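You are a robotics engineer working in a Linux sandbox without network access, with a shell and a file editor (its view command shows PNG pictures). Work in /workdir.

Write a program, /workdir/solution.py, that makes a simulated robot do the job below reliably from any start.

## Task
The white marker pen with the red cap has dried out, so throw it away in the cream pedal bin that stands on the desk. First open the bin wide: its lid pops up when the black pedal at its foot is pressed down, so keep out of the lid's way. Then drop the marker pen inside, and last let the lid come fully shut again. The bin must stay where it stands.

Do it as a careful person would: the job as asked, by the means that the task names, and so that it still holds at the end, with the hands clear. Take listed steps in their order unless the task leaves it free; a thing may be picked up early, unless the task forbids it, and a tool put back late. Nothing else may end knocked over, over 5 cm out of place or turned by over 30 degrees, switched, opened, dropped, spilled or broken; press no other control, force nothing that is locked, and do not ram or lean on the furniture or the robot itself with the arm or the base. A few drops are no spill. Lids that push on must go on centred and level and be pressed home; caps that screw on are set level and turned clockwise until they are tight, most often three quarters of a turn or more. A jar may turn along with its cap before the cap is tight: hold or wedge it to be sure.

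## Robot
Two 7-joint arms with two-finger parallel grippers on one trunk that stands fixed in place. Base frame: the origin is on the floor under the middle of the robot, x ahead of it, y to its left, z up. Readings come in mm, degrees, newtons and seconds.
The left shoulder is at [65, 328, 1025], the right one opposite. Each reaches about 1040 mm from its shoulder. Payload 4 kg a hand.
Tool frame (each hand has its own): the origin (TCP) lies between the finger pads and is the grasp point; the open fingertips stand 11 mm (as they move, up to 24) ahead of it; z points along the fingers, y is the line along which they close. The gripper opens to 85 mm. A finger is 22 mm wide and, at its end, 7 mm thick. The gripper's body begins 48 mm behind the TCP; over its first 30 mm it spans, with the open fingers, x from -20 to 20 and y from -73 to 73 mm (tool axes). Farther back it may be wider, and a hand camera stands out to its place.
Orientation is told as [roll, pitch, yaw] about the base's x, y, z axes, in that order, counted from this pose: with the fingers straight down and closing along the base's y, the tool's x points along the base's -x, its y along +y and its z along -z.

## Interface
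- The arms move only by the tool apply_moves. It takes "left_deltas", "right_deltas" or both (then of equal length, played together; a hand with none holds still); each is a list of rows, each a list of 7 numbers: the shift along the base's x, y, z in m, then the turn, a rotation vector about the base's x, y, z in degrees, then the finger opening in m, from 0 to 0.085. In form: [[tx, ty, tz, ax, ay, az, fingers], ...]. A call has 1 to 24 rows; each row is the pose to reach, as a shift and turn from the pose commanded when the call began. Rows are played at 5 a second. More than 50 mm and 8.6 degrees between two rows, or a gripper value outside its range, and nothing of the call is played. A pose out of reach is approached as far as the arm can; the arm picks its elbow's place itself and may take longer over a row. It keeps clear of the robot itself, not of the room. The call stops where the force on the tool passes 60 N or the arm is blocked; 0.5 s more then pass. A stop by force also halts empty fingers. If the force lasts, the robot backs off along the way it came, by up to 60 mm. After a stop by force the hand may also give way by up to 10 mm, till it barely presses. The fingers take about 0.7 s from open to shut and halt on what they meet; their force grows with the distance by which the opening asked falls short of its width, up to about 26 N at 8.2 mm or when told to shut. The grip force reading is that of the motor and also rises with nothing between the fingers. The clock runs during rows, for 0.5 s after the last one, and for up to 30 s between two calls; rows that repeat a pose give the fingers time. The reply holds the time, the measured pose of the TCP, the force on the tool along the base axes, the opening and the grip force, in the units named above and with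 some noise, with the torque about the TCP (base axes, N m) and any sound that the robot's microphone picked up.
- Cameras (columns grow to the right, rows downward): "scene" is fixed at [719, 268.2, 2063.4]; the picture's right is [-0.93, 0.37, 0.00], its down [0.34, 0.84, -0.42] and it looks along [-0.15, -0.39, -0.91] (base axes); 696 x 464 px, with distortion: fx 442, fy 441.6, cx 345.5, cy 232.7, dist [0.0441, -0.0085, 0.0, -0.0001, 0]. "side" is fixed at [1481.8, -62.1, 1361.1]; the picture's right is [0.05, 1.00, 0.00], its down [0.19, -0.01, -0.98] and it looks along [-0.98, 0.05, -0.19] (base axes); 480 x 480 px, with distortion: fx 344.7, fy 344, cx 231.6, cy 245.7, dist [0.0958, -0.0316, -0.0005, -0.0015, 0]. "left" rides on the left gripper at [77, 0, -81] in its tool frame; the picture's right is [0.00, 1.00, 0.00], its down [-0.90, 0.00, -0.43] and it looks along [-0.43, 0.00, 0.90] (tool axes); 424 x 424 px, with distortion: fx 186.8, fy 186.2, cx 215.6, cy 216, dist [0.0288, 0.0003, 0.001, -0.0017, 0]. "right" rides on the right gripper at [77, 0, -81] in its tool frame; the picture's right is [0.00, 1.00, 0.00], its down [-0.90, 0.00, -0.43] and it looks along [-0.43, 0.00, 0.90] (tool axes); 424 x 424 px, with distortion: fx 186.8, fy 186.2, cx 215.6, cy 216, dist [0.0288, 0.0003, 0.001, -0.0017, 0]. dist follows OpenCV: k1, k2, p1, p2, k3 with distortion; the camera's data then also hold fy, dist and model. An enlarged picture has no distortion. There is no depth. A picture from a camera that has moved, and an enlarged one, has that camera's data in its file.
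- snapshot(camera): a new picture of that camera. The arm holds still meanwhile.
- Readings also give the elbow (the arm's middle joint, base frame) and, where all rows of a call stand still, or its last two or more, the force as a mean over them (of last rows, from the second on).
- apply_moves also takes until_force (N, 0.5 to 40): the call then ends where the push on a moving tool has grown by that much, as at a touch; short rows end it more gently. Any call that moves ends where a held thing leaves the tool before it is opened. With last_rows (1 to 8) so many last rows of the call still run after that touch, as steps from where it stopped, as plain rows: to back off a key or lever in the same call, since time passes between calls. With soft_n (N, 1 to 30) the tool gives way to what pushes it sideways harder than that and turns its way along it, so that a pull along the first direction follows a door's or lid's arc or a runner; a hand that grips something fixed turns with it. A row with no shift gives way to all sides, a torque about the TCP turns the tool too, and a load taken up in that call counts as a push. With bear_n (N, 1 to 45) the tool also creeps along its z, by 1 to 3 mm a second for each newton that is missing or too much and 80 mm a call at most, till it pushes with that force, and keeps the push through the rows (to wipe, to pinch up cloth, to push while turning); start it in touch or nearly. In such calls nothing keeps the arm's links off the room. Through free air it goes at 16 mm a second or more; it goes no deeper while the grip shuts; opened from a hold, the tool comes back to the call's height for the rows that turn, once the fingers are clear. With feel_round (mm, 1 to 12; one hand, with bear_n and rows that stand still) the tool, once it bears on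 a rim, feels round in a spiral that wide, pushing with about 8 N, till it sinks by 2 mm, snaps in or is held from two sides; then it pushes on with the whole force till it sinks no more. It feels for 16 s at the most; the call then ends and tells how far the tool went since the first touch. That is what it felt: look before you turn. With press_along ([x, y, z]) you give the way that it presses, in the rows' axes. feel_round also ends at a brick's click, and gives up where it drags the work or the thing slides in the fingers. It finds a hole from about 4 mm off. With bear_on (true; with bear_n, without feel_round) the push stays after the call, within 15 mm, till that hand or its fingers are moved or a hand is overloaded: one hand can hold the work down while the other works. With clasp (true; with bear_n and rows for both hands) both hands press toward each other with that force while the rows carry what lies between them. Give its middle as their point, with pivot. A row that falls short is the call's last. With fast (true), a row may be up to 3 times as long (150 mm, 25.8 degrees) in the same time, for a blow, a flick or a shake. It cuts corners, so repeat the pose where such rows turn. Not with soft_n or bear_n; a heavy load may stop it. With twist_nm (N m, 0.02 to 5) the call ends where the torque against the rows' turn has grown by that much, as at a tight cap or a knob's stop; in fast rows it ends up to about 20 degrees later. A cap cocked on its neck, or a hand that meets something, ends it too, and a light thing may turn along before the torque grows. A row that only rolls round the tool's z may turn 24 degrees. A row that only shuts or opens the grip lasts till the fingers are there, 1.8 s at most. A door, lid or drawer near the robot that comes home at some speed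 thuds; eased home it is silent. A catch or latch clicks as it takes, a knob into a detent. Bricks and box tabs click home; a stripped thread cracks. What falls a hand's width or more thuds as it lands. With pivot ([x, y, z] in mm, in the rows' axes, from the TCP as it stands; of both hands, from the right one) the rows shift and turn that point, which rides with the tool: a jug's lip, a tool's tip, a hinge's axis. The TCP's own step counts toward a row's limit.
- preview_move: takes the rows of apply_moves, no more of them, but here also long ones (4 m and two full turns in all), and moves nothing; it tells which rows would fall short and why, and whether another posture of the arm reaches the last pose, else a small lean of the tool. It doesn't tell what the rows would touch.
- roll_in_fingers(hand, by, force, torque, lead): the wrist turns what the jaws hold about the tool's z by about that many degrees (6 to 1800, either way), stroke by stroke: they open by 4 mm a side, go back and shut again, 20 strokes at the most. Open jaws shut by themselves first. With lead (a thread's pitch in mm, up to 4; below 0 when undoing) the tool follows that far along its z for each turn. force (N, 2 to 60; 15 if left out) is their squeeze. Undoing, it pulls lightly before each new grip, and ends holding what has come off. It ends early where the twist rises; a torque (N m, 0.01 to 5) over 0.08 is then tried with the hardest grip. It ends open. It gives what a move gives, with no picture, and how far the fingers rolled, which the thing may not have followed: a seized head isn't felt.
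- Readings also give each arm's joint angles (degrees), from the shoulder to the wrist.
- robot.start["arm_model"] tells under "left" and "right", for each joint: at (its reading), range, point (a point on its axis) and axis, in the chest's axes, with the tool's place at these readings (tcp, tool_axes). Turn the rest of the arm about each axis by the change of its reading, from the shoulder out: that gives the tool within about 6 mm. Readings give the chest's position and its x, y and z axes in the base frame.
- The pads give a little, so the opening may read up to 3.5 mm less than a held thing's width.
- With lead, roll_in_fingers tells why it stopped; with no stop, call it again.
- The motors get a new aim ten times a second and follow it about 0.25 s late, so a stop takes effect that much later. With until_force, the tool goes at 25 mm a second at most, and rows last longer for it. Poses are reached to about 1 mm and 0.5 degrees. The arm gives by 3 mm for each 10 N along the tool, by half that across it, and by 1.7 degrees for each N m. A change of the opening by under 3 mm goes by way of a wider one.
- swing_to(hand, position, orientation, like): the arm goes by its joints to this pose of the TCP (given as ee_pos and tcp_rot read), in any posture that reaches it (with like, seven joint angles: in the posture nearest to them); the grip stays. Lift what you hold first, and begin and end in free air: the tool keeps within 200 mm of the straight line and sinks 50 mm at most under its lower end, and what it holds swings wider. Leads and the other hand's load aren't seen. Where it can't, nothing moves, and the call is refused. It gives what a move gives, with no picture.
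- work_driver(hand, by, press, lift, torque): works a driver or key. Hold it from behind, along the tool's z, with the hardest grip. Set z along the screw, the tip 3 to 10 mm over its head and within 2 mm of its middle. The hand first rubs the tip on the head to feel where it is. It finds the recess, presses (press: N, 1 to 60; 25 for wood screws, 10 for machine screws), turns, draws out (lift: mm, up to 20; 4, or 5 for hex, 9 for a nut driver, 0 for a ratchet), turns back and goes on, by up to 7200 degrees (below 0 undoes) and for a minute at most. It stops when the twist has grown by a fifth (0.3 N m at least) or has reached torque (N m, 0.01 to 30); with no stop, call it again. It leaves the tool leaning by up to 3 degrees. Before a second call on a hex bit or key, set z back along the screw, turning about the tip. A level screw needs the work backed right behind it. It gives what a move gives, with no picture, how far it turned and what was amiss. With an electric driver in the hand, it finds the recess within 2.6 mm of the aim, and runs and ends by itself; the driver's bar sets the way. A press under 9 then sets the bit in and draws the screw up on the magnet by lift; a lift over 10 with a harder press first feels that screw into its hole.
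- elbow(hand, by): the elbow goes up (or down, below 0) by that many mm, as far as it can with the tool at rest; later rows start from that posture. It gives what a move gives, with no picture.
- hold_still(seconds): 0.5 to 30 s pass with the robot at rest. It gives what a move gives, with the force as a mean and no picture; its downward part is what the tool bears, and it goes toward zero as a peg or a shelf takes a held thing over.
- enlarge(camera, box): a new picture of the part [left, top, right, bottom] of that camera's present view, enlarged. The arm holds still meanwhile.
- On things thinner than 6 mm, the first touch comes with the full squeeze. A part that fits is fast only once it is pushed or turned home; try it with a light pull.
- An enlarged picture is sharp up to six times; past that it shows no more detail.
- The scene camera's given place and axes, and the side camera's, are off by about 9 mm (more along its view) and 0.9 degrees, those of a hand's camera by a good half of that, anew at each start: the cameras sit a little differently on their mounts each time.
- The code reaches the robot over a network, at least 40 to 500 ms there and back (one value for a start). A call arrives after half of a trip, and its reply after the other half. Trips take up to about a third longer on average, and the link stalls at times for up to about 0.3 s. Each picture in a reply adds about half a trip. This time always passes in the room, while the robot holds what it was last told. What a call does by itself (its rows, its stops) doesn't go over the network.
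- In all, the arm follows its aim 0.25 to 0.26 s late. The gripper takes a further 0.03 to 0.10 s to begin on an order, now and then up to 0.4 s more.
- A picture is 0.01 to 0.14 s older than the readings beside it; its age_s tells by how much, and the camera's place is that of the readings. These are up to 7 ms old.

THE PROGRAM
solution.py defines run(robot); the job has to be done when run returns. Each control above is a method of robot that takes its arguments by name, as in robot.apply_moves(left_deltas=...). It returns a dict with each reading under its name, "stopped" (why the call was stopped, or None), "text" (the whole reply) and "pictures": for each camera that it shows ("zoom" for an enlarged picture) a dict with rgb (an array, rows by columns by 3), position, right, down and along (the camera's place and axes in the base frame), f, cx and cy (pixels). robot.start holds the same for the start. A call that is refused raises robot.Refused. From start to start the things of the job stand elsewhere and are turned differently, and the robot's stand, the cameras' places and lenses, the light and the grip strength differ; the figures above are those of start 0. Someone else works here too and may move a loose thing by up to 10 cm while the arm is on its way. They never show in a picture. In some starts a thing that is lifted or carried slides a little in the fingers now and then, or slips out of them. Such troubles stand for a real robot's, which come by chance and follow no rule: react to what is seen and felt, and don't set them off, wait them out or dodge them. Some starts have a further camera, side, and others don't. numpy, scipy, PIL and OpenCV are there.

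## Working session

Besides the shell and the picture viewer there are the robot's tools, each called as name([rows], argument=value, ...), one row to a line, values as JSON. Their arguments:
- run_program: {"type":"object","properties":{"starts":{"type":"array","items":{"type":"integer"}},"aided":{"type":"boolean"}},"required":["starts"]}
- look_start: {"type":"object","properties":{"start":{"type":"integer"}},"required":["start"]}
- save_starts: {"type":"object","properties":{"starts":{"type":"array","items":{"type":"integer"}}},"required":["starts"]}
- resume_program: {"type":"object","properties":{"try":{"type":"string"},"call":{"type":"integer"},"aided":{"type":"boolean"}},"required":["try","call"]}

Start 0 reads:
t: 0.0
left_ee_pos: [373.8, 335.5, 1129.3]
left_tcp_rot: [0.0, 0.0, 0.0]
left_contact_force: [0.5, 0.4, 0.7]
left_wrist_torque: [-0.01, 0.02, 0.0]
left_width: 85.1
left_gripper_force: 0.0
left_joint angles: [109.1, -33.3, 66.6, 92.8, 30.8, 100.2, 139.5]
left_elbow: [142.0, 541.2, 1380.5]
right_ee_pos: [373.5, -335.3, 1129.3]
right_tcp_rot: [0.0, 0.0, 0.0]
right_contact_force: [0.7, 0.0, -0.6]
right_wrist_torque: [0.0, 0.03, 0.03]
right_width: 85.2
right_gripper_force: 0.1
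right_joint angles: [116.8, -42.0, 60.0, 92.7, 37.4, 107.4, 128.2]
right_elbow: [191.4, -573.4, 1342.6]
chest position: [0.2, -0.1, 1025.0]
chest axes: [[1.0, 0.0, 0.0], [0.0, 1.0, 0.0], [0.0, 0.0, 1.0]]
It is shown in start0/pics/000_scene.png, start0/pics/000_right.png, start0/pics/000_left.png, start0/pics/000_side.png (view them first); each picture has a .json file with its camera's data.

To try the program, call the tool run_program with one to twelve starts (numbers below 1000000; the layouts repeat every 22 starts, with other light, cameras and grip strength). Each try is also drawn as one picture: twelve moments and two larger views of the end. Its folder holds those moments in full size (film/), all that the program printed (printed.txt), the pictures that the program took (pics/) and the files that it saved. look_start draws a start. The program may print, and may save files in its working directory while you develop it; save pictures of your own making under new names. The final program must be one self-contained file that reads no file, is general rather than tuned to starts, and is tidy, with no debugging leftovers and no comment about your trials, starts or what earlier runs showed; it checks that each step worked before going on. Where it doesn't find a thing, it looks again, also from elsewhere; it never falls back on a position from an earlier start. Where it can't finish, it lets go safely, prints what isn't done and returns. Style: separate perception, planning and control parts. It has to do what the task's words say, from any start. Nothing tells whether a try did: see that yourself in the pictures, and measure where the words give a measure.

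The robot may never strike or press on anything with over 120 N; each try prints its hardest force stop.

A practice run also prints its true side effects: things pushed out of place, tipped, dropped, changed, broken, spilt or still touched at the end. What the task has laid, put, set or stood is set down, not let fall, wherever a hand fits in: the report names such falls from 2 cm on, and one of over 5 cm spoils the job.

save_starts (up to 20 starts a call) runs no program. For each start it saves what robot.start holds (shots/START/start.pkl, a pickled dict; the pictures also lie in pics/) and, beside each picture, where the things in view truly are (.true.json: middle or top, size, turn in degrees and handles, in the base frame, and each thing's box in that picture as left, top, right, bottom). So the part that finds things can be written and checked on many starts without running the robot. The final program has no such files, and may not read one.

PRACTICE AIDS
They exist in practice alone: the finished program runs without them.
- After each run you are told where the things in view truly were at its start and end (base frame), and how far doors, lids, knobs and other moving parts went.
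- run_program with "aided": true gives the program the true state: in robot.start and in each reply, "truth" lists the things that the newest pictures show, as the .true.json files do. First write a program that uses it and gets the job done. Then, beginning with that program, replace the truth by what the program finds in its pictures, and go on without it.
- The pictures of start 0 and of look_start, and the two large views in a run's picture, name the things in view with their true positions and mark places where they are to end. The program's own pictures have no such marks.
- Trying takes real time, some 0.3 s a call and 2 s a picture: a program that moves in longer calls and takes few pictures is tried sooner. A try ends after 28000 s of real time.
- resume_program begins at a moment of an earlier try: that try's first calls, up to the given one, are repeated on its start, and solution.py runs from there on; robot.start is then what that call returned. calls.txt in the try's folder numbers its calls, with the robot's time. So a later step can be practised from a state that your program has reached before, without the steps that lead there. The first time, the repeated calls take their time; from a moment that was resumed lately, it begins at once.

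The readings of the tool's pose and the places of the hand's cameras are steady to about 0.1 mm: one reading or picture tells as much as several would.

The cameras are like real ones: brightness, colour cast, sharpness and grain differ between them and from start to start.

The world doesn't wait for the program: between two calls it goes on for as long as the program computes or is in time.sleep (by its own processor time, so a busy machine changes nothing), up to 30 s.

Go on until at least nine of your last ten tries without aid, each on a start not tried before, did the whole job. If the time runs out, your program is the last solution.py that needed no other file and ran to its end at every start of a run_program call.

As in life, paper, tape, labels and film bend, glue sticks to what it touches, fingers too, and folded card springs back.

```bash
cd /workdir; ls -laR . | head -50; cat start0/pics/*.json; nproc; python3 -c "import cv2, scipy, numpy; print(cv2.__version__, scipy.__version__, numpy.__version__)"; pip list 2>/dev/null
```

```text
.:
total 16
drwxr-xr-x  4 agent agent 4096 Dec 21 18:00 .
drwxr-xr-x 22 root  root  4096 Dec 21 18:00 ..
drwxr-xr-x  2 agent agent 4096 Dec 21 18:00 pics
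drwxr-xr-x  3 agent agent 4096 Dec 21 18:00 start0

./pics:
total 8
drwxr-xr-x 2 agent agent 4096 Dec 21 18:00 .
drwxr-xr-x 4 agent agent 4096 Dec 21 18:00 ..

./start0:
total 12
drwxr-xr-x 3 agent agent 4096 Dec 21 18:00 .
drwxr-xr-x 4 agent agent 4096 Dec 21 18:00 ..
drwxr-xr-x 2 agent agent 4096 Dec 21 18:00 pics

./start0/pics:
total 1136
drwxr-xr-x 2 agent agent   4096 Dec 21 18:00 .
drwxr-xr-x 3 agent agent   4096 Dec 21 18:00 ..
-rw-r--r-- 1 agent agent    269 Jan  1  1970 000_left.json
-rw-r--r-- 1 agent agent 221807 Jan  1  1970 000_left.png
-rw-r--r-- 1 agent agent    270 Jan  1  1970 000_right.json
-rw-r--r-- 1 agent agent 215290 Jan  1  1970 000_right.png
-rw-r--r-- 1 agent agent    270 Jan  1  1970 000_scene.json
-rw-r--r-- 1 agent agent 432813 Jan  1  1970 000_scene.png
-rw-r--r-- 1 agent agent    274 Jan  1  1970 000_side.json
-rw-r--r-- 1 agent agent 259386 Jan  1  1970 000_side.png
{"position": [297.2, 335.3, 1211.0], "right": [-0.001, 1.0, 0.0005], "down": [0.9027, 0.0008, 0.4302], "along": [0.4302, 0.0008, -0.9027], "f": 186.8, "cx": 215.6, "cy": 216.0, "fy": 186.2, "dist": [0.0288, 0.0003, 0.001, -0.0017, 0], "model": "radial", "age_s": 0.114}{"position": [296.1, -334.9, 1210.3], "right": [-0.0002, 1.0, 0.0007], "down": [0.903, -0.0002, 0.4296], "along": [0.4296, 0.0007, -0.903], "f": 186.8, "cx": 215.6, "cy": 216.0, "fy": 186.2, "dist": [0.0288, 0.0003, 0.001, -0.0017, 0], "model": "radial", "age_s": 0.115}{"position": [719.0, 268.2, 2063.4], "right": [-0.9294, 0.3692, 0.0], "down": [0.335, 0.8435, -0.4199], "along": [-0.155, -0.3902, -0.9076], "f": 442.0, "cx": 345.5, "cy": 232.7, "fy": 441.6, "dist": [0.0441, -0.0085, 0.0, -0.0001, 0], "model": "radial", "age_s": 0.091}{"position": [1481.8, -62.1, 1361.1], "right": [0.0516, 0.9987, 0.0], "down": [0.1931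, -0.01, -0.9811], "along": [-0.9798, 0.0506, -0.1933], "f": 344.7, "cx": 231.6, "cy": 245.7, "fy": 344.0, "dist": [0.0958, -0.0316, -0.0005, -0.0015, 0], "model": "radial", "age_s": 0.088}2
4.12.0 1.16.1 2.3.5
```

View /workdir/start0/pics/000_scene.png

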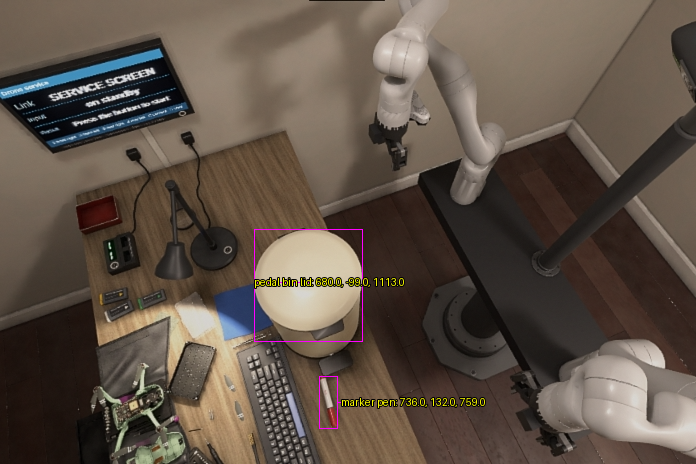

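View /workdir/start0/pics/000_right.png

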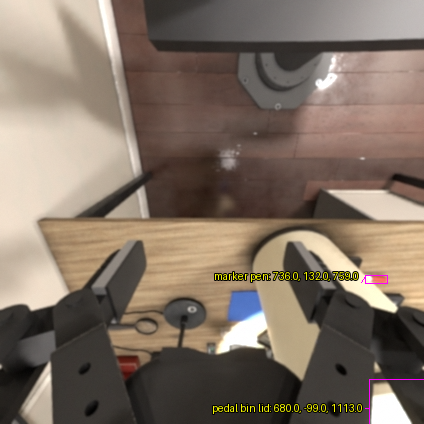

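View /workdir/start0/pics/000_left.png

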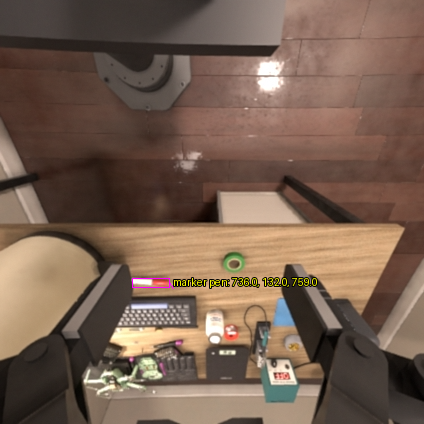

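View /workdir/start0/pics/000_side.png

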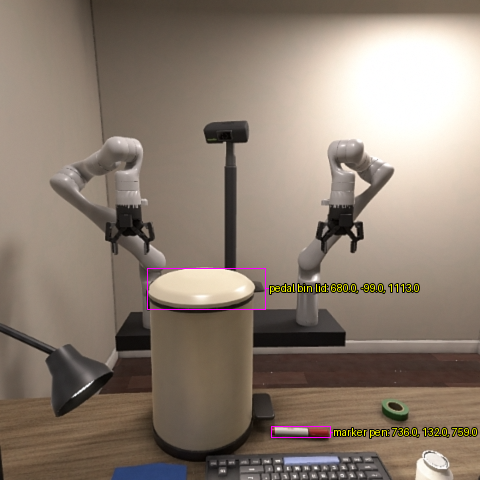

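save_starts(starts=[0,1,2,3,4,5,6,7,8,9,10,11,12,13,14,15,16,17,18,19])

```text
shots/0: start.pkl, pics/000_scene.true.json, pics/000_right.true.json, pics/000_left.true.json, pics/000_side.true.json
shots/1: start.pkl, pics/000_scene.true.json, pics/000_right.true.json, pics/000_left.true.json, pics/000_side.true.json
shots/2: start.pkl, pics/000_scene.true.json, pics/000_right.true.json, pics/000_left.true.json, pics/000_side.true.json
shots/3: start.pkl, pics/000_scene.true.json, pics/000_right.true.json, pics/000_left.true.json, pics/000_side.true.json
shots/4: start.pkl, pics/000_scene.true.json, pics/000_right.true.json, pics/000_left.true.json, pics/000_side.true.json
shots/5: start.pkl, pics/000_scene.true.json, pics/000_right.true.json, pics/000_left.true.json, pics/000_side.true.json
shots/6: start.pkl, pics/000_scene.true.json, pics/000_right.true.json, pics/000_left.true.json, pics/000_side.true.json
shots/7: start.pkl, pics/000_scene.true.json, pics/000_right.true.json, pics/000_left.true.json, pics/000_side.true.json
shots/8: start.pkl, pics/000_scene.true.json, pics/000_right.true.json, pics/000_left.true.json, pics/000_side.true.json
shots/9: start.pkl, pics/000_scene.true.json, pics/000_right.true.json, pics/000_left.true.json, pics/000_side.true.json
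shots/10: start.pkl, pics/000_scene.true.json, pics/000_right.true.json, pics/000_left.true.json, pics/000_side.true.json
shots/11: start.pkl, pics/000_scene.true.json, pics/000_right.true.json, pics/000_left.true.json, pics/000_side.true.json
shots/12: start.pkl, pics/000_scene.true.json, pics/000_right.true.json, pics/000_left.true.json, pics/000_side.true.json
shots/13: start.pkl, pics/000_scene.true.json, pics/000_right.true.json, pics/000_left.true.json, pics/000_side.true.json
shots/14: start.pkl, pics/000_scene.true.json, pics/000_right.true.json, pics/000_left.true.json, pics/000_side.true.json
shots/15: start.pkl, pics/000_scene.true.json, pics/000_right.true.json, pics/000_left.true.json, pics/000_side.true.json
shots/16: start.pkl, pics/000_scene.true.json, pics/000_right.true.json, pics/000_left.true.json, pics/000_side.true.json
shots/17: start.pkl, pics/000_scene.true.json, pics/000_right.true.json, pics/000_left.true.json, pics/000_side.true.json
shots/18: start.pkl, pics/000_scene.true.json, pics/000_right.true.json, pics/000_left.true.json, pics/000_side.true.json
shots/19: start.pkl, pics/000_scene.true.json, pics/000_right.true.json, pics/000_left.true.json, pics/000_side.true.json
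```

```bash
cd /workdir; ls shots/0 shots/0/pics; for f in shots/0/pics/*.true.json; do echo $f; cat $f; echo; done; python3 -c "
import pickle
s=pickle.load(open('shots/0/start.pkl','rb'))
for k,v in s.items():
    if k=='pictures':
        for c,p in v.items(): print(c,{a:(b if a!='rgb' else b.shape) for a,b in p.items()})
    else: print(k,repr(v))
"
```

```text
shots/0:
pics
start.pkl

shots/0/pics:
000_left.json
000_left.png
000_left.true.json
000_right.json
000_right.png
000_right.true.json
000_scene.json
000_scene.png
000_scene.true.json
000_side.json
000_side.png
000_side.true.json
shots/0/pics/000_left.true.json
{"time_s": 0.0, "things": [{"name": "pedal bin lid", "centre": [680.0, -99.0, 1113.0], "handles": [[680.0, 37.0, 1101.0]], "moves": "turns", "axis": [1.0, 0.0, 0.0], "pivot": [680.0, -225.0, 1099.0], "now": -0.0, "shut_open": [0.0, 94.0]}, {"name": "marker pen", "centre": [736.0, 132.0, 759.0], "size": [135.0, 20.0, 18.0], "yaw": 85.0, "tilt": 0, "foot_top_z": [750.0, 768.0], "box": [132, 278, 169, 287]}]}
shots/0/pics/000_right.true.json
{"time_s": 0.0, "things": [{"name": "pedal bin lid", "centre": [680.0, -99.0, 1113.0], "handles": [[680.0, 37.0, 1101.0]], "moves": "turns", "axis": [1.0, 0.0, 0.0], "pivot": [680.0, -225.0, 1099.0], "now": -0.0, "shut_open": [0.0, 94.0], "box": [369, 379, 440, 441]}, {"name": "marker pen", "centre": [736.0, 132.0, 759.0], "size": [135.0, 20.0, 18.0], "yaw": 85.0, "tilt": 0, "foot_top_z": [750.0, 768.0], "box": [365, 275, 387, 283]}]}
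shots/0/pics/000_scene.true.json
{"time_s": 0.0, "things": [{"name": "pedal bin lid", "centre": [680.0, -99.0, 1113.0], "handles": [[680.0, 37.0, 1101.0]], "moves": "turns", "axis": [1.0, 0.0, 0.0], "pivot": [680.0, -225.0, 1099.0], "now": -0.0, "shut_open": [0.0, 94.0], "box": [254, 229, 362, 341]}, {"name": "marker pen", "centre": [736.0, 132.0, 759.0], "size": [135.0, 20.0, 18.0], "yaw": 85.0, "tilt": 0, "foot_top_z": [750.0, 768.0], "box": [319, 376, 337, 428]}]}
shots/0/pics/000_side.true.json
{"time_s": 0.0, "things": [{"name": "pedal bin lid", "centre": [680.0, -99.0, 1113.0], "handles": [[680.0, 37.0, 1101.0]], "moves": "turns", "axis": [1.0, 0.0, 0.0], "pivot": [680.0, -225.0, 1099.0], "now": -0.0, "shut_open": [0.0, 94.0], "box": [147, 268, 265, 309]}, {"name": "marker pen", "centre": [736.0, 132.0, 759.0], "size": [135.0, 20.0, 18.0], "yaw": 85.0, "tilt": 0, "foot_top_z": [750.0, 768.0], "box": [271, 426, 330, 437]}]}
stopped None
text 't: 0.0\nleft_ee_pos: [373.8, 335.5, 1129.3]\nleft_tcp_rot: [0.0, 0.0, 0.0]\nleft_contact_force: [0.5, 0.4, 0.7]\nleft_wrist_torque: [-0.01, 0.02, 0.0]\nleft_width: 85.1\nleft_gripper_force: 0.0\nleft_joint angles: [109.1, -33.3, 66.6, 92.8, 30.8, 100.2, 139.5]\nleft_elbow: [142.0, 541.2, 1380.5]\nright_ee_pos: [373.5, -335.3, 1129.3]\nright_tcp_rot: [0.0, 0.0, 0.0]\nright_contact_force: [0.7, 0.0, -0.6]\nright_wrist_torque: [0.0, 0.03, 0.03]\nright_width: 85.2\nright_gripper_force: 0.1\nright_joint angles: [116.8, -42.0, 60.0, 92.7, 37.4, 107.4, 128.2]\nright_elbow: [191.4, -573.4, 1342.6]\nchest position: [0.2, -0.1, 1025.0]\nchest axes: [[1.0, 0.0, 0.0], [0.0, 1.0, 0.0], [0.0, 0.0, 1.0]]'
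t 0.0
left_ee_pos [373.8, 335.5, 1129.3]
left_tcp_rot [0.0, 0.0, 0.0]
left_contact_force [0.5, 0.4, 0.7]
left_wrist_torque [-0.01, 0.02, 0.0]
left_width 85.1
left_gripper_force 0.0
left_joint angles [109.1, -33.3, 66.6, 92.8, 30.8, 100.2, 139.5]
left_elbow [142.0, 541.2, 1380.5]
right_ee_pos [373.5, -335.3, 1129.3]
right_tcp_rot [0.0, 0.0, 0.0]
right_contact_force [0.7, 0.0, -0.6]
right_wrist_torque [0.0, 0.03, 0.03]
right_width 85.2
right_gripper_force 0.1
right_joint angles [116.8, -42.0, 60.0, 92.7, 37.4, 107.4, 128.2]
right_elbow [191.4, -573.4, 1342.6]
chest position [0.2, -0.1, 1025.0]
chest axes [[1.0, 0.0, 0.0], [0.0, 1.0, 0.0], [0.0, 0.0, 1.0]]
scene {'position': array([ 719. ,  268.2, 2063.4]), 'right': array([-0.9294,  0.3692,  0.    ]), 'down': array([ 0.335 ,  0.8435, -0.4199]), 'along': array([-0.155 , -0.3902, -0.9076]), 'f': 442.0, 'cx': 345.5, 'cy': 232.7, 'fy': 441.6, 'dist': array([ 0.0441, -0.0085,  0.    , -0.0001,  0.    ]), 'model': 'radial', 'age_s': 0.091, 'rgb': (464, 696, 3)}
right {'position': array([ 296.1, -334.9, 1210.3]), 'right': array([-2.e-04,  1.e+00,  7.e-04]), 'down': array([ 9.030e-01, -2.000e-04,  4.296e-01]), 'along': array([ 4.296e-01,  7.000e-04, -9.030e-01]), 'f': 186.8, 'cx': 215.6, 'cy': 216.0, 'fy': 186.2, 'dist': array([ 0.0288,  0.0003,  0.001 , -0.0017,  0.    ]), 'model': 'radial', 'age_s': 0.115, 'rgb': (424, 424, 3)}
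left {'position': array([ 297.2,  335.3, 1211. ]), 'right': array([-1.e-03,  1.e+00,  5.e-04]), 'down': array([9.027e-01, 8.000e-04, 4.302e-01]), 'along': array([ 4.302e-01,  8.000e-04, -9.027e-01]), 'f': 186.8, 'cx': 215.6, 'cy': 216.0, 'fy': 186.2, 'dist': array([ 0.0288,  0.0003,  0.001 , -0.0017,  0.    ]), 'model': 'radial', 'age_s': 0.114, 'rgb': (424, 424, 3)}
side {'position': array([1481.8,  -62.1, 1361.1]), 'right': array([0.0516, 0.9987, 0.    ]), 'down': array([ 0.1931, -0.01  , -0.9811]), 'along': array([-0.9798,  0.0506, -0.1933]), 'f': 344.7, 'cx': 231.6, 'cy': 245.7, 'fy': 344.0, 'dist': array([ 0.0958, -0.0316, -0.0005, -0.0015,  0.    ]), 'model': 'radial', 'age_s': 0.088, 'rgb': (480, 480, 3)}
arm_model {'left': {'at': [109.06, -33.25, 66.55, 92.81, 30.75, 100.15, 139.49], 'range': [[-175.0, 175.0], [-126.0, 126.0], [-175.0, 175.0], [2.0, 145.0], [-175.0, 175.0], [-117.0, 117.0], [-175.0, 175.0]], 'point': [[60.0, 330.0, -128.4], [65.1, 328.2, 0.0], [108.8, 435.2, 175.9], [142.5, 540.4, 355.1], [294.5, 403.5, 395.1], [373.7, 335.7, 413.9], [373.7, 335.5, 246.4]], 'axis': [[0.0, 0.0, -1.0], [0.9452, -0.3266, 0.0], [0.1791, 0.5183, 0.8362], [0.6267, 0.5952, -0.5031], [0.7487, -0.6388, 0.1769], [0.649, 0.7608, 0.0003], [0.0007, -0.0002, -1.0]], 'slides': [False, False, False, False, False, False, False], 'tcp': [373.8, 335.5, 104.4], 'tool_axes': [[-1.0, -0.0008, -0.0007], [-0.0008, 1.0, -0.0002], [0.0007, -0.0002, -1.0]]}, 'right': {'at': [116.85, -42.0, 60.0, 92.74, 37.39, 107.37, 128.18], 'range': [[-175.0, 175.0], [-126.0, 126.0], [-175.0, 175.0], [2.0, 145.0], [-175.0, 175.0], [-117.0, 117.0], [-175.0, 175.0]], 'point': [[60.0, -330.0, -128.4], [64.8, -327.6, 0.0], [134.1, -450.3, 156.3], [193.0, -573.7, 316.4], [311.2, -415.1, 382.3], [373.5, -335.5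, 414.0], [373.4, -335.4, 246.5]], 'axis': [[0.0, 0.0, 1.0], [-0.8922, -0.4517, 0.0], [-0.3022, 0.597, -0.7431], [-0.7368, 0.3484, 0.5795], [-0.5897, -0.7503, -0.2987], [-0.7862, 0.618, -0.0001], [-0.0001, 0.0, 1.0]], 'slides': [False, False, False, False, False, False, False], 'tcp': [373.4, -335.4, 104.5], 'tool_axes': [[-1.0, -0.0002, -0.0001], [-0.0002, 1.0, 0.0], [0.0001, 0.0, -1.0]]}}
```

save_starts(starts=[20,21,22,23,24,25,26,27,28,29,30,31,32,33,34,35,36,37,38,39])

```text
shots/20: start.pkl, pics/000_scene.true.json, pics/000_right.true.json, pics/000_left.true.json, pics/000_side.true.json
shots/21: start.pkl, pics/000_scene.true.json, pics/000_right.true.json, pics/000_left.true.json, pics/000_side.true.json
shots/22: start.pkl, pics/000_scene.true.json, pics/000_right.true.json, pics/000_left.true.json, pics/000_side.true.json
shots/23: start.pkl, pics/000_scene.true.json, pics/000_right.true.json, pics/000_left.true.json, pics/000_side.true.json
shots/24: start.pkl, pics/000_scene.true.json, pics/000_right.true.json, pics/000_left.true.json, pics/000_side.true.json
shots/25: start.pkl, pics/000_scene.true.json, pics/000_right.true.json, pics/000_left.true.json, pics/000_side.true.json
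shots/26: start.pkl, pics/000_scene.true.json, pics/000_right.true.json, pics/000_left.true.json, pics/000_side.true.json
shots/27: start.pkl, pics/000_scene.true.json, pics/000_right.true.json, pics/000_left.true.json, pics/000_side.true.json
shots/28: start.pkl, pics/000_scene.true.json, pics/000_right.true.json, pics/000_left.true.json, pics/000_side.true.json
shots/29: start.pkl, pics/000_scene.true.json, pics/000_right.true.json, pics/000_left.true.json, pics/000_side.true.json
shots/30: start.pkl, pics/000_scene.true.json, pics/000_right.true.json, pics/000_left.true.json, pics/000_side.true.json
shots/31: start.pkl, pics/000_scene.true.json, pics/000_right.true.json, pics/000_left.true.json, pics/000_side.true.json
shots/32: start.pkl, pics/000_scene.true.json, pics/000_right.true.json, pics/000_left.true.json, pics/000_side.true.json
shots/33: start.pkl, pics/000_scene.true.json, pics/000_right.true.json, pics/000_left.true.json, pics/000_side.true.json
shots/34: start.pkl, pics/000_scene.true.json, pics/000_right.true.json, pics/000_left.true.json, pics/000_side.true.json
shots/35: start.pkl, pics/000_scene.true.json, pics/000_right.true.json, pics/000_left.true.json, pics/000_side.true.json
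shots/36: start.pkl, pics/000_scene.true.json, pics/000_right.true.json, pics/000_left.true.json, pics/000_side.true.json
shots/37: start.pkl, pics/000_scene.true.json, pics/000_right.true.json, pics/000_left.true.json, pics/000_side.true.json
shots/38: start.pkl, pics/000_scene.true.json, pics/000_right.true.json, pics/000_left.true.json, pics/000_side.true.json
shots/39: start.pkl, pics/000_scene.true.json, pics/000_right.true.json, pics/000_left.true.json, pics/000_side.true.json
```

```bash
cd /workdir; cat > tab.py <<'E'
import pickle,json,glob,numpy as np,os,sys
for s in sorted(int(x) for x in os.listdir('shots')):
    st=pickle.load(open(f'shots/{s}/start.pkl','rb'))
    T={}
    for f in glob.glob(f'shots/{s}/pics/*.true.json'):
        for t in json.load(open(f))['things']: T[t['name']]=t
    l=T.get('pedal bin lid');m=T.get('marker pen')
    d=np.array(l['handles'][0])-l['pivot']
    print(s,l['centre'],'dir %.0f'%np.degrees(np.arctan2(d[1],d[0])),'len %.0f'%np.hypot(*d[:2]),l['pivot'][2],l['shut_open'],'|',m and (m['centre'],m['size'],m['yaw'],m['foot_top_z'][0]),'side' in st['pictures'],st['left_ee_pos'],st['chest position'],np.round(st['pictures']['scene']['position']),[k for k in T if k not in('pedal bin lid','marker pen')])
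E
python3 tab.py
```

```text
0 [680.0, -99.0, 1113.0] dir 90 len 262 1099.0 [0.0, 94.0] | ([736.0, 132.0, 759.0], [135.0, 20.0, 18.0], 85.0, 750.0) True [373.8, 335.5, 1129.3] [0.2, -0.1, 1025.0] [ 719.  268. 2063.] []
1 [630.0, -49.0, 1113.0] dir 90 len 262 1099.0 [0.0, 94.0] | ([684.0, 194.0, 759.0], [135.0, 20.0, 18.0], 83.0, 750.0) True [373.6, 335.6, 1129.3] [0.1, 0.0, 1025.1] [ 874.  107. 2064.] []
2 [680.0, -49.0, 1113.0] dir 90 len 262 1099.0 [0.0, 94.0] | ([697.0, 221.0, 759.0], [135.0, 20.0, 18.0], 41.0, 750.0) True [373.6, 335.4, 1129.3] [-0.3, -0.2, 1025.1] [ 390.    3. 2108.] []
3 [680.0, -99.0, 1113.0] dir 90 len 262 1099.0 [0.0, 94.0] | ([581.0, 246.0, 759.0], [135.0, 20.0, 18.0], -96.0, 750.0) True [373.9, 335.6, 1129.3] [-0.1, 0.1, 1024.9] [ 852. -201. 2073.] []
4 [630.0, -99.0, 1113.0] dir 90 len 262 1099.0 [0.0, 94.0] | ([592.0, 211.0, 759.0], [135.0, 20.0, 18.0], -76.0, 750.0) True [373.9, 335.4, 1129.1] [-0.0, -0.0, 1024.9] [ 338.   83. 2101.] ['insulating tape']
5 [680.0, -99.0, 1113.0] dir 90 len 262 1099.0 [0.0, 94.0] | ([615.0, 293.0, 759.0], [135.0, 20.0, 18.0], -29.0, 750.0) True [373.9, 335.5, 1129.3] [0.2, 0.1, 1024.6] [ 817. -140. 2115.] []
6 [630.0, -149.0, 1113.0] dir 90 len 262 1099.0 [0.0, 94.0] | ([625.0, 234.0, 759.0], [135.0, 20.0, 18.0], 152.0, 750.0) True [373.6, 335.5, 1129.5] [0.2, 0.0, 1024.7] [ 850.  -76. 2074.] ['pedal bin', 'insulating tape']
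7 [680.0, -99.0, 1113.0] dir 90 len 262 1099.0 [0.0, 94.0] | ([569.0, 311.0, 759.0], [135.0, 20.0, 18.0], 73.0, 750.0) True [373.7, 335.4, 1129.3] [0.0, 0.0, 1024.8] [ 524.  231. 2148.] []
8 [680.0, -99.0, 1113.0] dir 90 len 262 1099.0 [0.0, 94.0] | ([660.0, 228.0, 759.0], [135.0, 20.0, 18.0], 60.0, 750.0) True [373.7, 335.5, 1129.2] [-0.0, -0.0, 1024.7] [ 824.  259. 2061.] []
9 [680.0, -99.0, 1113.0] dir 90 len 262 1099.0 [0.0, 94.0] | ([618.0, 180.0, 759.0], [135.0, 20.0, 18.0], 121.0, 750.0) True [373.7, 335.6, 1129.3] [-0.0, -0.1, 1025.0] [ 891. -151. 2045.] []
10 [655.0, -159.0, 1113.0] dir 94 len 263 1099.0 [0.0, 94.0] | ([763.0, 168.0, 759.0], [135.0, 20.0, 18.0], 85.0, 750.0) True [373.3, 335.5, 1129.4] [-0.2, 0.0, 1024.8] [ 700.  121. 2119.] ['pedal bin']
11 [680.0, -49.0, 1113.0] dir 90 len 262 1099.0 [0.0, 94.0] | ([596.0, 284.0, 759.0], [135.0, 20.0, 18.0], -146.0, 750.0) True [373.6, 335.3, 1129.4] [-0.1, -0.1, 1024.6] [ 509.  185. 2135.] []
12 [680.0, -49.0, 1113.0] dir 90 len 262 1099.0 [0.0, 94.0] | ([732.0, 343.0, 759.0], [135.0, 20.0, 18.0], 48.0, 750.0) True [373.7, 335.5, 1129.3] [0.0, -0.0, 1025.0] [ 337.  -74. 2152.] []
13 [630.0, -99.0, 1113.0] dir 90 len 262 1099.0 [0.0, 94.0] | ([612.0, 187.0, 759.0], [135.0, 20.0, 18.0], 163.0, 750.0) True [373.9, 335.4, 1129.2] [0.2, 0.2, 1024.7] [ 473.   97. 2101.] ['insulating tape']
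14 [600.0, -199.0, 1113.0] dir 86 len 263 1099.0 [0.0, 94.0] | ([661.0, 241.0, 759.0], [135.0, 20.0, 18.0], 58.0, 750.0) True [373.8, 335.4, 1129.1] [0.0, -0.1, 1024.8] [ 452.  251. 2119.] ['pedal bin', 'insulating tape']
15 [630.0, -49.0, 1113.0] dir 90 len 262 1099.0 [0.0, 94.0] | ([587.0, 228.0, 759.0], [135.0, 20.0, 18.0], 80.0, 750.0) True [373.5, 335.4, 1129.3] [-0.1, -0.1, 1024.6] [ 397.  211. 2102.] []
16 [680.0, -49.0, 1113.0] dir 90 len 262 1099.0 [0.0, 94.0] | ([729.0, 267.0, 759.0], [135.0, 20.0, 18.0], -45.0, 750.0) True [373.6, 335.5, 1129.4] [-0.1, 0.1, 1024.9] [ 680.  198. 2132.] []
17 [411.0, -551.0, 1113.0] dir 45 len 262 1099.0 [0.0, 94.0] | ([638.0, -229.0, 759.0], [135.0, 20.0, 18.0], 135.0, 750.0) True [373.8, 335.4, 1129.2] [-0.1, -0.2, 1025.0] [ 268. -165. 2234.] ['desk lamp arm', 'pedal bin']
18 [650.0, 40.0, 1113.0] dir 98 len 263 1099.0 [0.0, 94.0] | ([655.0, 287.0, 759.0], [135.0, 20.0, 18.0], 109.0, 750.0) True [373.9, 335.2, 1129.1] [-0.0, 0.0, 1024.8] [ 927.   98. 2092.] []
19 [680.0, -99.0, 1113.0] dir 90 len 262 1099.0 [0.0, 94.0] | ([648.0, 316.0, 759.0], [135.0, 20.0, 18.0], -175.0, 750.0) True [373.9, 335.6, 1129.2] [-0.0, 0.1, 1024.8] [ 844.  -95. 2112.] []
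20 [630.0, -49.0, 1113.0] dir 90 len 262 1099.0 [0.0, 94.0] | ([551.0, 286.0, 759.0], [135.0, 20.0, 18.0], 36.0, 750.0) True [373.3, 335.6, 1129.4] [0.0, -0.1, 1024.9] [ 609. -256. 2117.] []
21 [630.0, -99.0, 1113.0] dir 90 len 262 1099.0 [0.0, 94.0] | ([706.0, 109.0, 759.0], [135.0, 20.0, 18.0], -86.0, 750.0) True [373.7, 335.6, 1129.3] [0.0, -0.1, 1024.9] [ 695.  139. 2083.] ['insulating tape']
22 [680.0, -99.0, 1113.0] dir 90 len 262 1099.0 [0.0, 94.0] | ([736.0, 132.0, 759.0], [135.0, 20.0, 18.0], 85.0, 750.0) True [373.6, 335.3, 1129.3] [-0.2, 0.1, 1024.8] [ 727.  146. 2090.] []
23 [630.0, -49.0, 1113.0] dir 90 len 262 1099.0 [0.0, 94.0] | ([684.0, 194.0, 759.0], [135.0, 20.0, 18.0], 83.0, 750.0) True [373.5, 335.4, 1129.4] [0.0, 0.1, 1024.9] [ 560.  209. 2106.] []
24 [680.0, -49.0, 1113.0] dir 90 len 262 1099.0 [0.0, 94.0] | ([697.0, 221.0, 759.0], [135.0, 20.0, 18.0], 41.0, 750.0) True [373.5, 335.5, 1129.5] [-0.1, -0.1, 1024.8] [ 463.   52. 2118.] []
25 [680.0, -99.0, 1113.0] dir 90 len 262 1099.0 [0.0, 94.0] | ([581.0, 246.0, 759.0], [135.0, 20.0, 18.0], -96.0, 750.0) True [373.8, 335.5, 1129.1] [0.0, -0.0, 1024.7] [ 832.  263. 2064.] []
26 [630.0, -99.0, 1113.0] dir 90 len 262 1099.0 [0.0, 94.0] | ([592.0, 211.0, 759.0], [135.0, 20.0, 18.0], -76.0, 750.0) True [373.8, 335.6, 1129.1] [-0.1, -0.1, 1024.7] [ 453.   53. 2120.] ['insulating tape']
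27 [680.0, -99.0, 1113.0] dir 90 len 262 1099.0 [0.0, 94.0] | ([615.0, 293.0, 759.0], [135.0, 20.0, 18.0], -29.0, 750.0) True [373.9, 335.6, 1129.3] [0.0, -0.2, 1024.7] [ 827. -178. 2105.] []
28 [630.0, -149.0, 1113.0] dir 90 len 262 1099.0 [0.0, 94.0] | ([625.0, 234.0, 759.0], [135.0, 20.0, 18.0], 152.0, 750.0) True [373.4, 335.4, 1129.4] [0.1, 0.0, 1024.8] [ 204.  -13. 2063.] ['pedal bin', 'insulating tape']
29 [680.0, -99.0, 1113.0] dir 90 len 262 1099.0 [0.0, 94.0] | ([569.0, 311.0, 759.0], [135.0, 20.0, 18.0], 73.0, 750.0) True [373.6, 335.4, 1129.2] [0.1, -0.1, 1024.9] [ 386. -227. 2126.] []
30 [680.0, -99.0, 1113.0] dir 90 len 262 1099.0 [0.0, 94.0] | ([660.0, 228.0, 759.0], [135.0, 20.0, 18.0], 60.0, 750.0) True [373.9, 335.6, 1129.1] [-0.1, -0.1, 1024.9] [ 713.   93. 2118.] []
31 [680.0, -99.0, 1113.0] dir 90 len 262 1099.0 [0.0, 94.0] | ([618.0, 180.0, 759.0], [135.0, 20.0, 18.0], 121.0, 750.0) True [373.8, 335.8, 1129.3] [-0.0, 0.1, 1024.7] [ 583.  103. 2111.] []
32 [655.0, -159.0, 1113.0] dir 94 len 263 1099.0 [0.0, 94.0] | ([763.0, 168.0, 759.0], [135.0, 20.0, 18.0], 85.0, 750.0) True [373.4, 335.6, 1129.4] [0.1, -0.2, 1024.9] [ 869.  -21. 2088.] ['pedal bin']
33 [680.0, -49.0, 1113.0] dir 90 len 262 1099.0 [0.0, 94.0] | ([596.0, 284.0, 759.0], [135.0, 20.0, 18.0], -146.0, 750.0) True [373.6, 335.4, 1129.4] [-0.1, -0.0, 1024.8] [ 947.   49. 2071.] []
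34 [680.0, -49.0, 1113.0] dir 90 len 262 1099.0 [0.0, 94.0] | ([732.0, 343.0, 759.0], [135.0, 20.0, 18.0], 48.0, 750.0) True [373.6, 335.4, 1129.5] [0.1, 0.1, 1024.8] [ 832. -187. 2129.] []
35 [630.0, -99.0, 1113.0] dir 90 len 262 1099.0 [0.0, 94.0] | ([612.0, 187.0, 759.0], [135.0, 20.0, 18.0], 163.0, 750.0) True [373.8, 335.5, 1129.5] [-0.0, -0.0, 1025.0] [ 545.  134. 2098.] ['insulating tape']
36 [600.0, -199.0, 1113.0] dir 86 len 263 1099.0 [0.0, 94.0] | ([661.0, 241.0, 759.0], [135.0, 20.0, 18.0], 58.0, 750.0) True [373.6, 335.5, 1129.2] [0.1, -0.1, 1025.0] [ 437.  147. 2140.] ['pedal bin', 'insulating tape']
37 [630.0, -49.0, 1113.0] dir 90 len 262 1099.0 [0.0, 94.0] | ([587.0, 228.0, 759.0], [135.0, 20.0, 18.0], 80.0, 750.0) True [373.5, 335.5, 1129.3] [-0.0, -0.0, 1024.8] [ 574.   77. 2131.] []
38 [680.0, -49.0, 1113.0] dir 90 len 262 1099.0 [0.0, 94.0] | ([729.0, 267.0, 759.0], [135.0, 20.0, 18.0], -45.0, 750.0) True [373.4, 335.5, 1129.3] [-0.2, 0.0, 1024.6] [ 739. -221. 2119.] []
39 [411.0, -551.0, 1113.0] dir 45 len 262 1099.0 [0.0, 94.0] | ([638.0, -229.0, 759.0], [135.0, 20.0, 18.0], 135.0, 750.0) True [373.7, 335.6, 1129.3] [0.1, -0.3, 1024.8] [ 540. -150. 2215.] ['desk lamp arm', 'pedal bin']
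```

```bash
cd /workdir; cat > mont.py <<'E'
import pickle,cv2,numpy as np,sys
def load(s): return pickle.load(open(f'shots/{s}/start.pkl','rb'))
def mont(ims,cols):
    h=max(i.shape[0] for i in ims);w=max(i.shape[1] for i in ims)
    rows=(len(ims)+cols-1)//cols
    o=np.zeros((rows*h,cols*w,3),np.uint8)
    for k,i in enumerate(ims): o[k//cols*h:k//cols*h+i.shape[0],k%cols*w:k%cols*w+i.shape[1]]=i
    return o
if __name__=='__main__':
    cam=sys.argv[1];cols=int(sys.argv[2]);out=sys.argv[3]
    ims=[]
    for s in sys.argv[4:]:
        i=np.ascontiguousarray(load(s)['pictures'][cam]['rgb'][...,::-1]);cv2.putText(i,s,(5,25),0,.9,(0,255,0),2);ims.append(i)
    cv2.imwrite(out,mont(ims,cols))
E
mkdir -p v; python3 mont.py scene 3 v/a.png 1 2 3 4 5 6 7 8 9; python3 mont.py scene 3 v/b.png 10 11 12 13 14 15 16 17 18; python3 mont.py scene 2 v/c.png 19 20 21 39; python3 mont.py side 4 v/d.png 1 2 3 4 6 10 14 17 18 21 39 12;  cat shots/17/pics/000_scene.true.json; echo; cat shots/6/pics/000_scene.true.json; echo;  cat shots/10/pics/000_scene.true.json; echo; cat shots/14/pics/000_scene.true.json
```

```text
{"time_s": 0.0, "things": [{"name": "pedal bin lid", "centre": [411.0, -551.0, 1113.0], "handles": [[507.0, -455.0, 1101.0]], "moves": "turns", "axis": [0.71, -0.71, 0.0], "pivot": [322.0, -640.0, 1099.0], "now": -0.0, "shut_open": [0.0, 94.0], "box": [274, 159, 390, 262]}, {"name": "marker pen", "centre": [638.0, -229.0, 759.0], "size": [135.0, 20.0, 18.0], "yaw": 135.0, "tilt": 0, "foot_top_z": [750.0, 768.0], "box": [210, 301, 233, 349]}, {"name": "desk lamp arm", "centre": [480.0, -887.0, 1063.0], "handles": [[407.0, -918.0, 1106.0]], "moves": "turns", "axis": [0.0, 0.0, 1.0], "pivot": [336.0, -958.0, 1135.0], "now": -0.0, "shut_open": [0.0, 80.0], "box": [332, 61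, 427, 111]}, {"name": "pedal bin", "centre": [410.0, -552.0, 922.0], "size": [250.0, 250.0, 345.0], "yaw": 135.0, "tilt": 0, "foot_top_z": [750.0, 1095.0], "box": [292, 175, 391, 290]}]}
{"time_s": 0.0, "things": [{"name": "pedal bin lid", "centre": [630.0, -149.0, 1113.0], "handles": [[630.0, -13.0, 1101.0]], "moves": "turns", "axis": [1.0, 0.0, 0.0], "pivot": [630.0, -275.0, 1099.0], "now": -0.0, "shut_open": [0.0, 94.0], "box": [232, 274, 383, 414]}, {"name": "marker pen", "centre": [625.0, 234.0, 759.0], "size": [135.0, 20.0, 18.0], "yaw": 152.0, "tilt": 0, "foot_top_z": [750.0, 768.0], "box": [459, 336, 487, 392]}, {"name": "pedal bin", "centre": [630.0, -150.0, 922.0], "size": [250.0, 250.0, 345.0], "yaw": -180.0, "tilt": 0, "foot_top_z": [750.0, 1095.0], "box": [229, 322, 365, 429]}, {"name": "insulating tape", "centre": [610.0, 350.0, 759.0], "size": [62.0, 62.0, 19.0], "yaw": 90.0, "tilt": 0, "foot_top_z": [750.0, 769.0], "box": [506, 342, 535, 370]}]}
{"time_s": 0.0, "things": [{"name": "pedal bin lid", "centre": [655.0, -159.0, 1113.0], "handles": [[646.0, -23.0, 1101.0]], "moves": "turns", "axis": [1.0, 0.07, 0.0], "pivot": [664.0, -285.0, 1099.0], "now": -0.0, "shut_open": [0.0, 94.0], "box": [230, 213, 337, 318]}, {"name": "marker pen", "centre": [763.0, 168.0, 759.0], "size": [135.0, 20.0, 18.0], "yaw": 85.0, "tilt": 0, "foot_top_z": [750.0, 768.0], "box": [329, 376, 361, 421]}, {"name": "pedal bin", "centre": [655.0, -160.0, 922.0], "size": [250.0, 250.0, 345.0], "yaw": -176.0, "tilt": 0, "foot_top_z": [750.0, 1095.0], "box": [236, 218, 340, 331]}]}
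{"time_s": 0.0, "things": [{"name": "pedal bin lid", "centre": [600.0, -199.0, 1113.0], "handles": [[610.0, -63.0, 1101.0]], "moves": "turns", "axis": [1.0, -0.07, 0.0], "pivot": [591.0, -325.0, 1099.0], "now": -0.0, "shut_open": [0.0, 94.0], "box": [265, 189, 353, 278]}, {"name": "marker pen", "centre": [661.0, 241.0, 759.0], "size": [135.0, 20.0, 18.0], "yaw": 58.0, "tilt": 0, "foot_top_z": [750.0, 768.0], "box": [266, 376, 298, 416]}, {"name": "pedal bin", "centre": [600.0, -200.0, 922.0], "size": [250.0, 250.0, 345.0], "yaw": 176.0, "tilt": 0, "foot_top_z": [750.0, 1095.0], "box": [274, 188, 351, 300]}, {"name": "insulating tape", "centre": [610.0, 400.0, 759.0], "size": [62.0, 62.0, 19.0], "yaw": 90.0, "tilt": 0, "foot_top_z": [750.0, 769.0], "box": [280, 443, 302, 466]}]}
```

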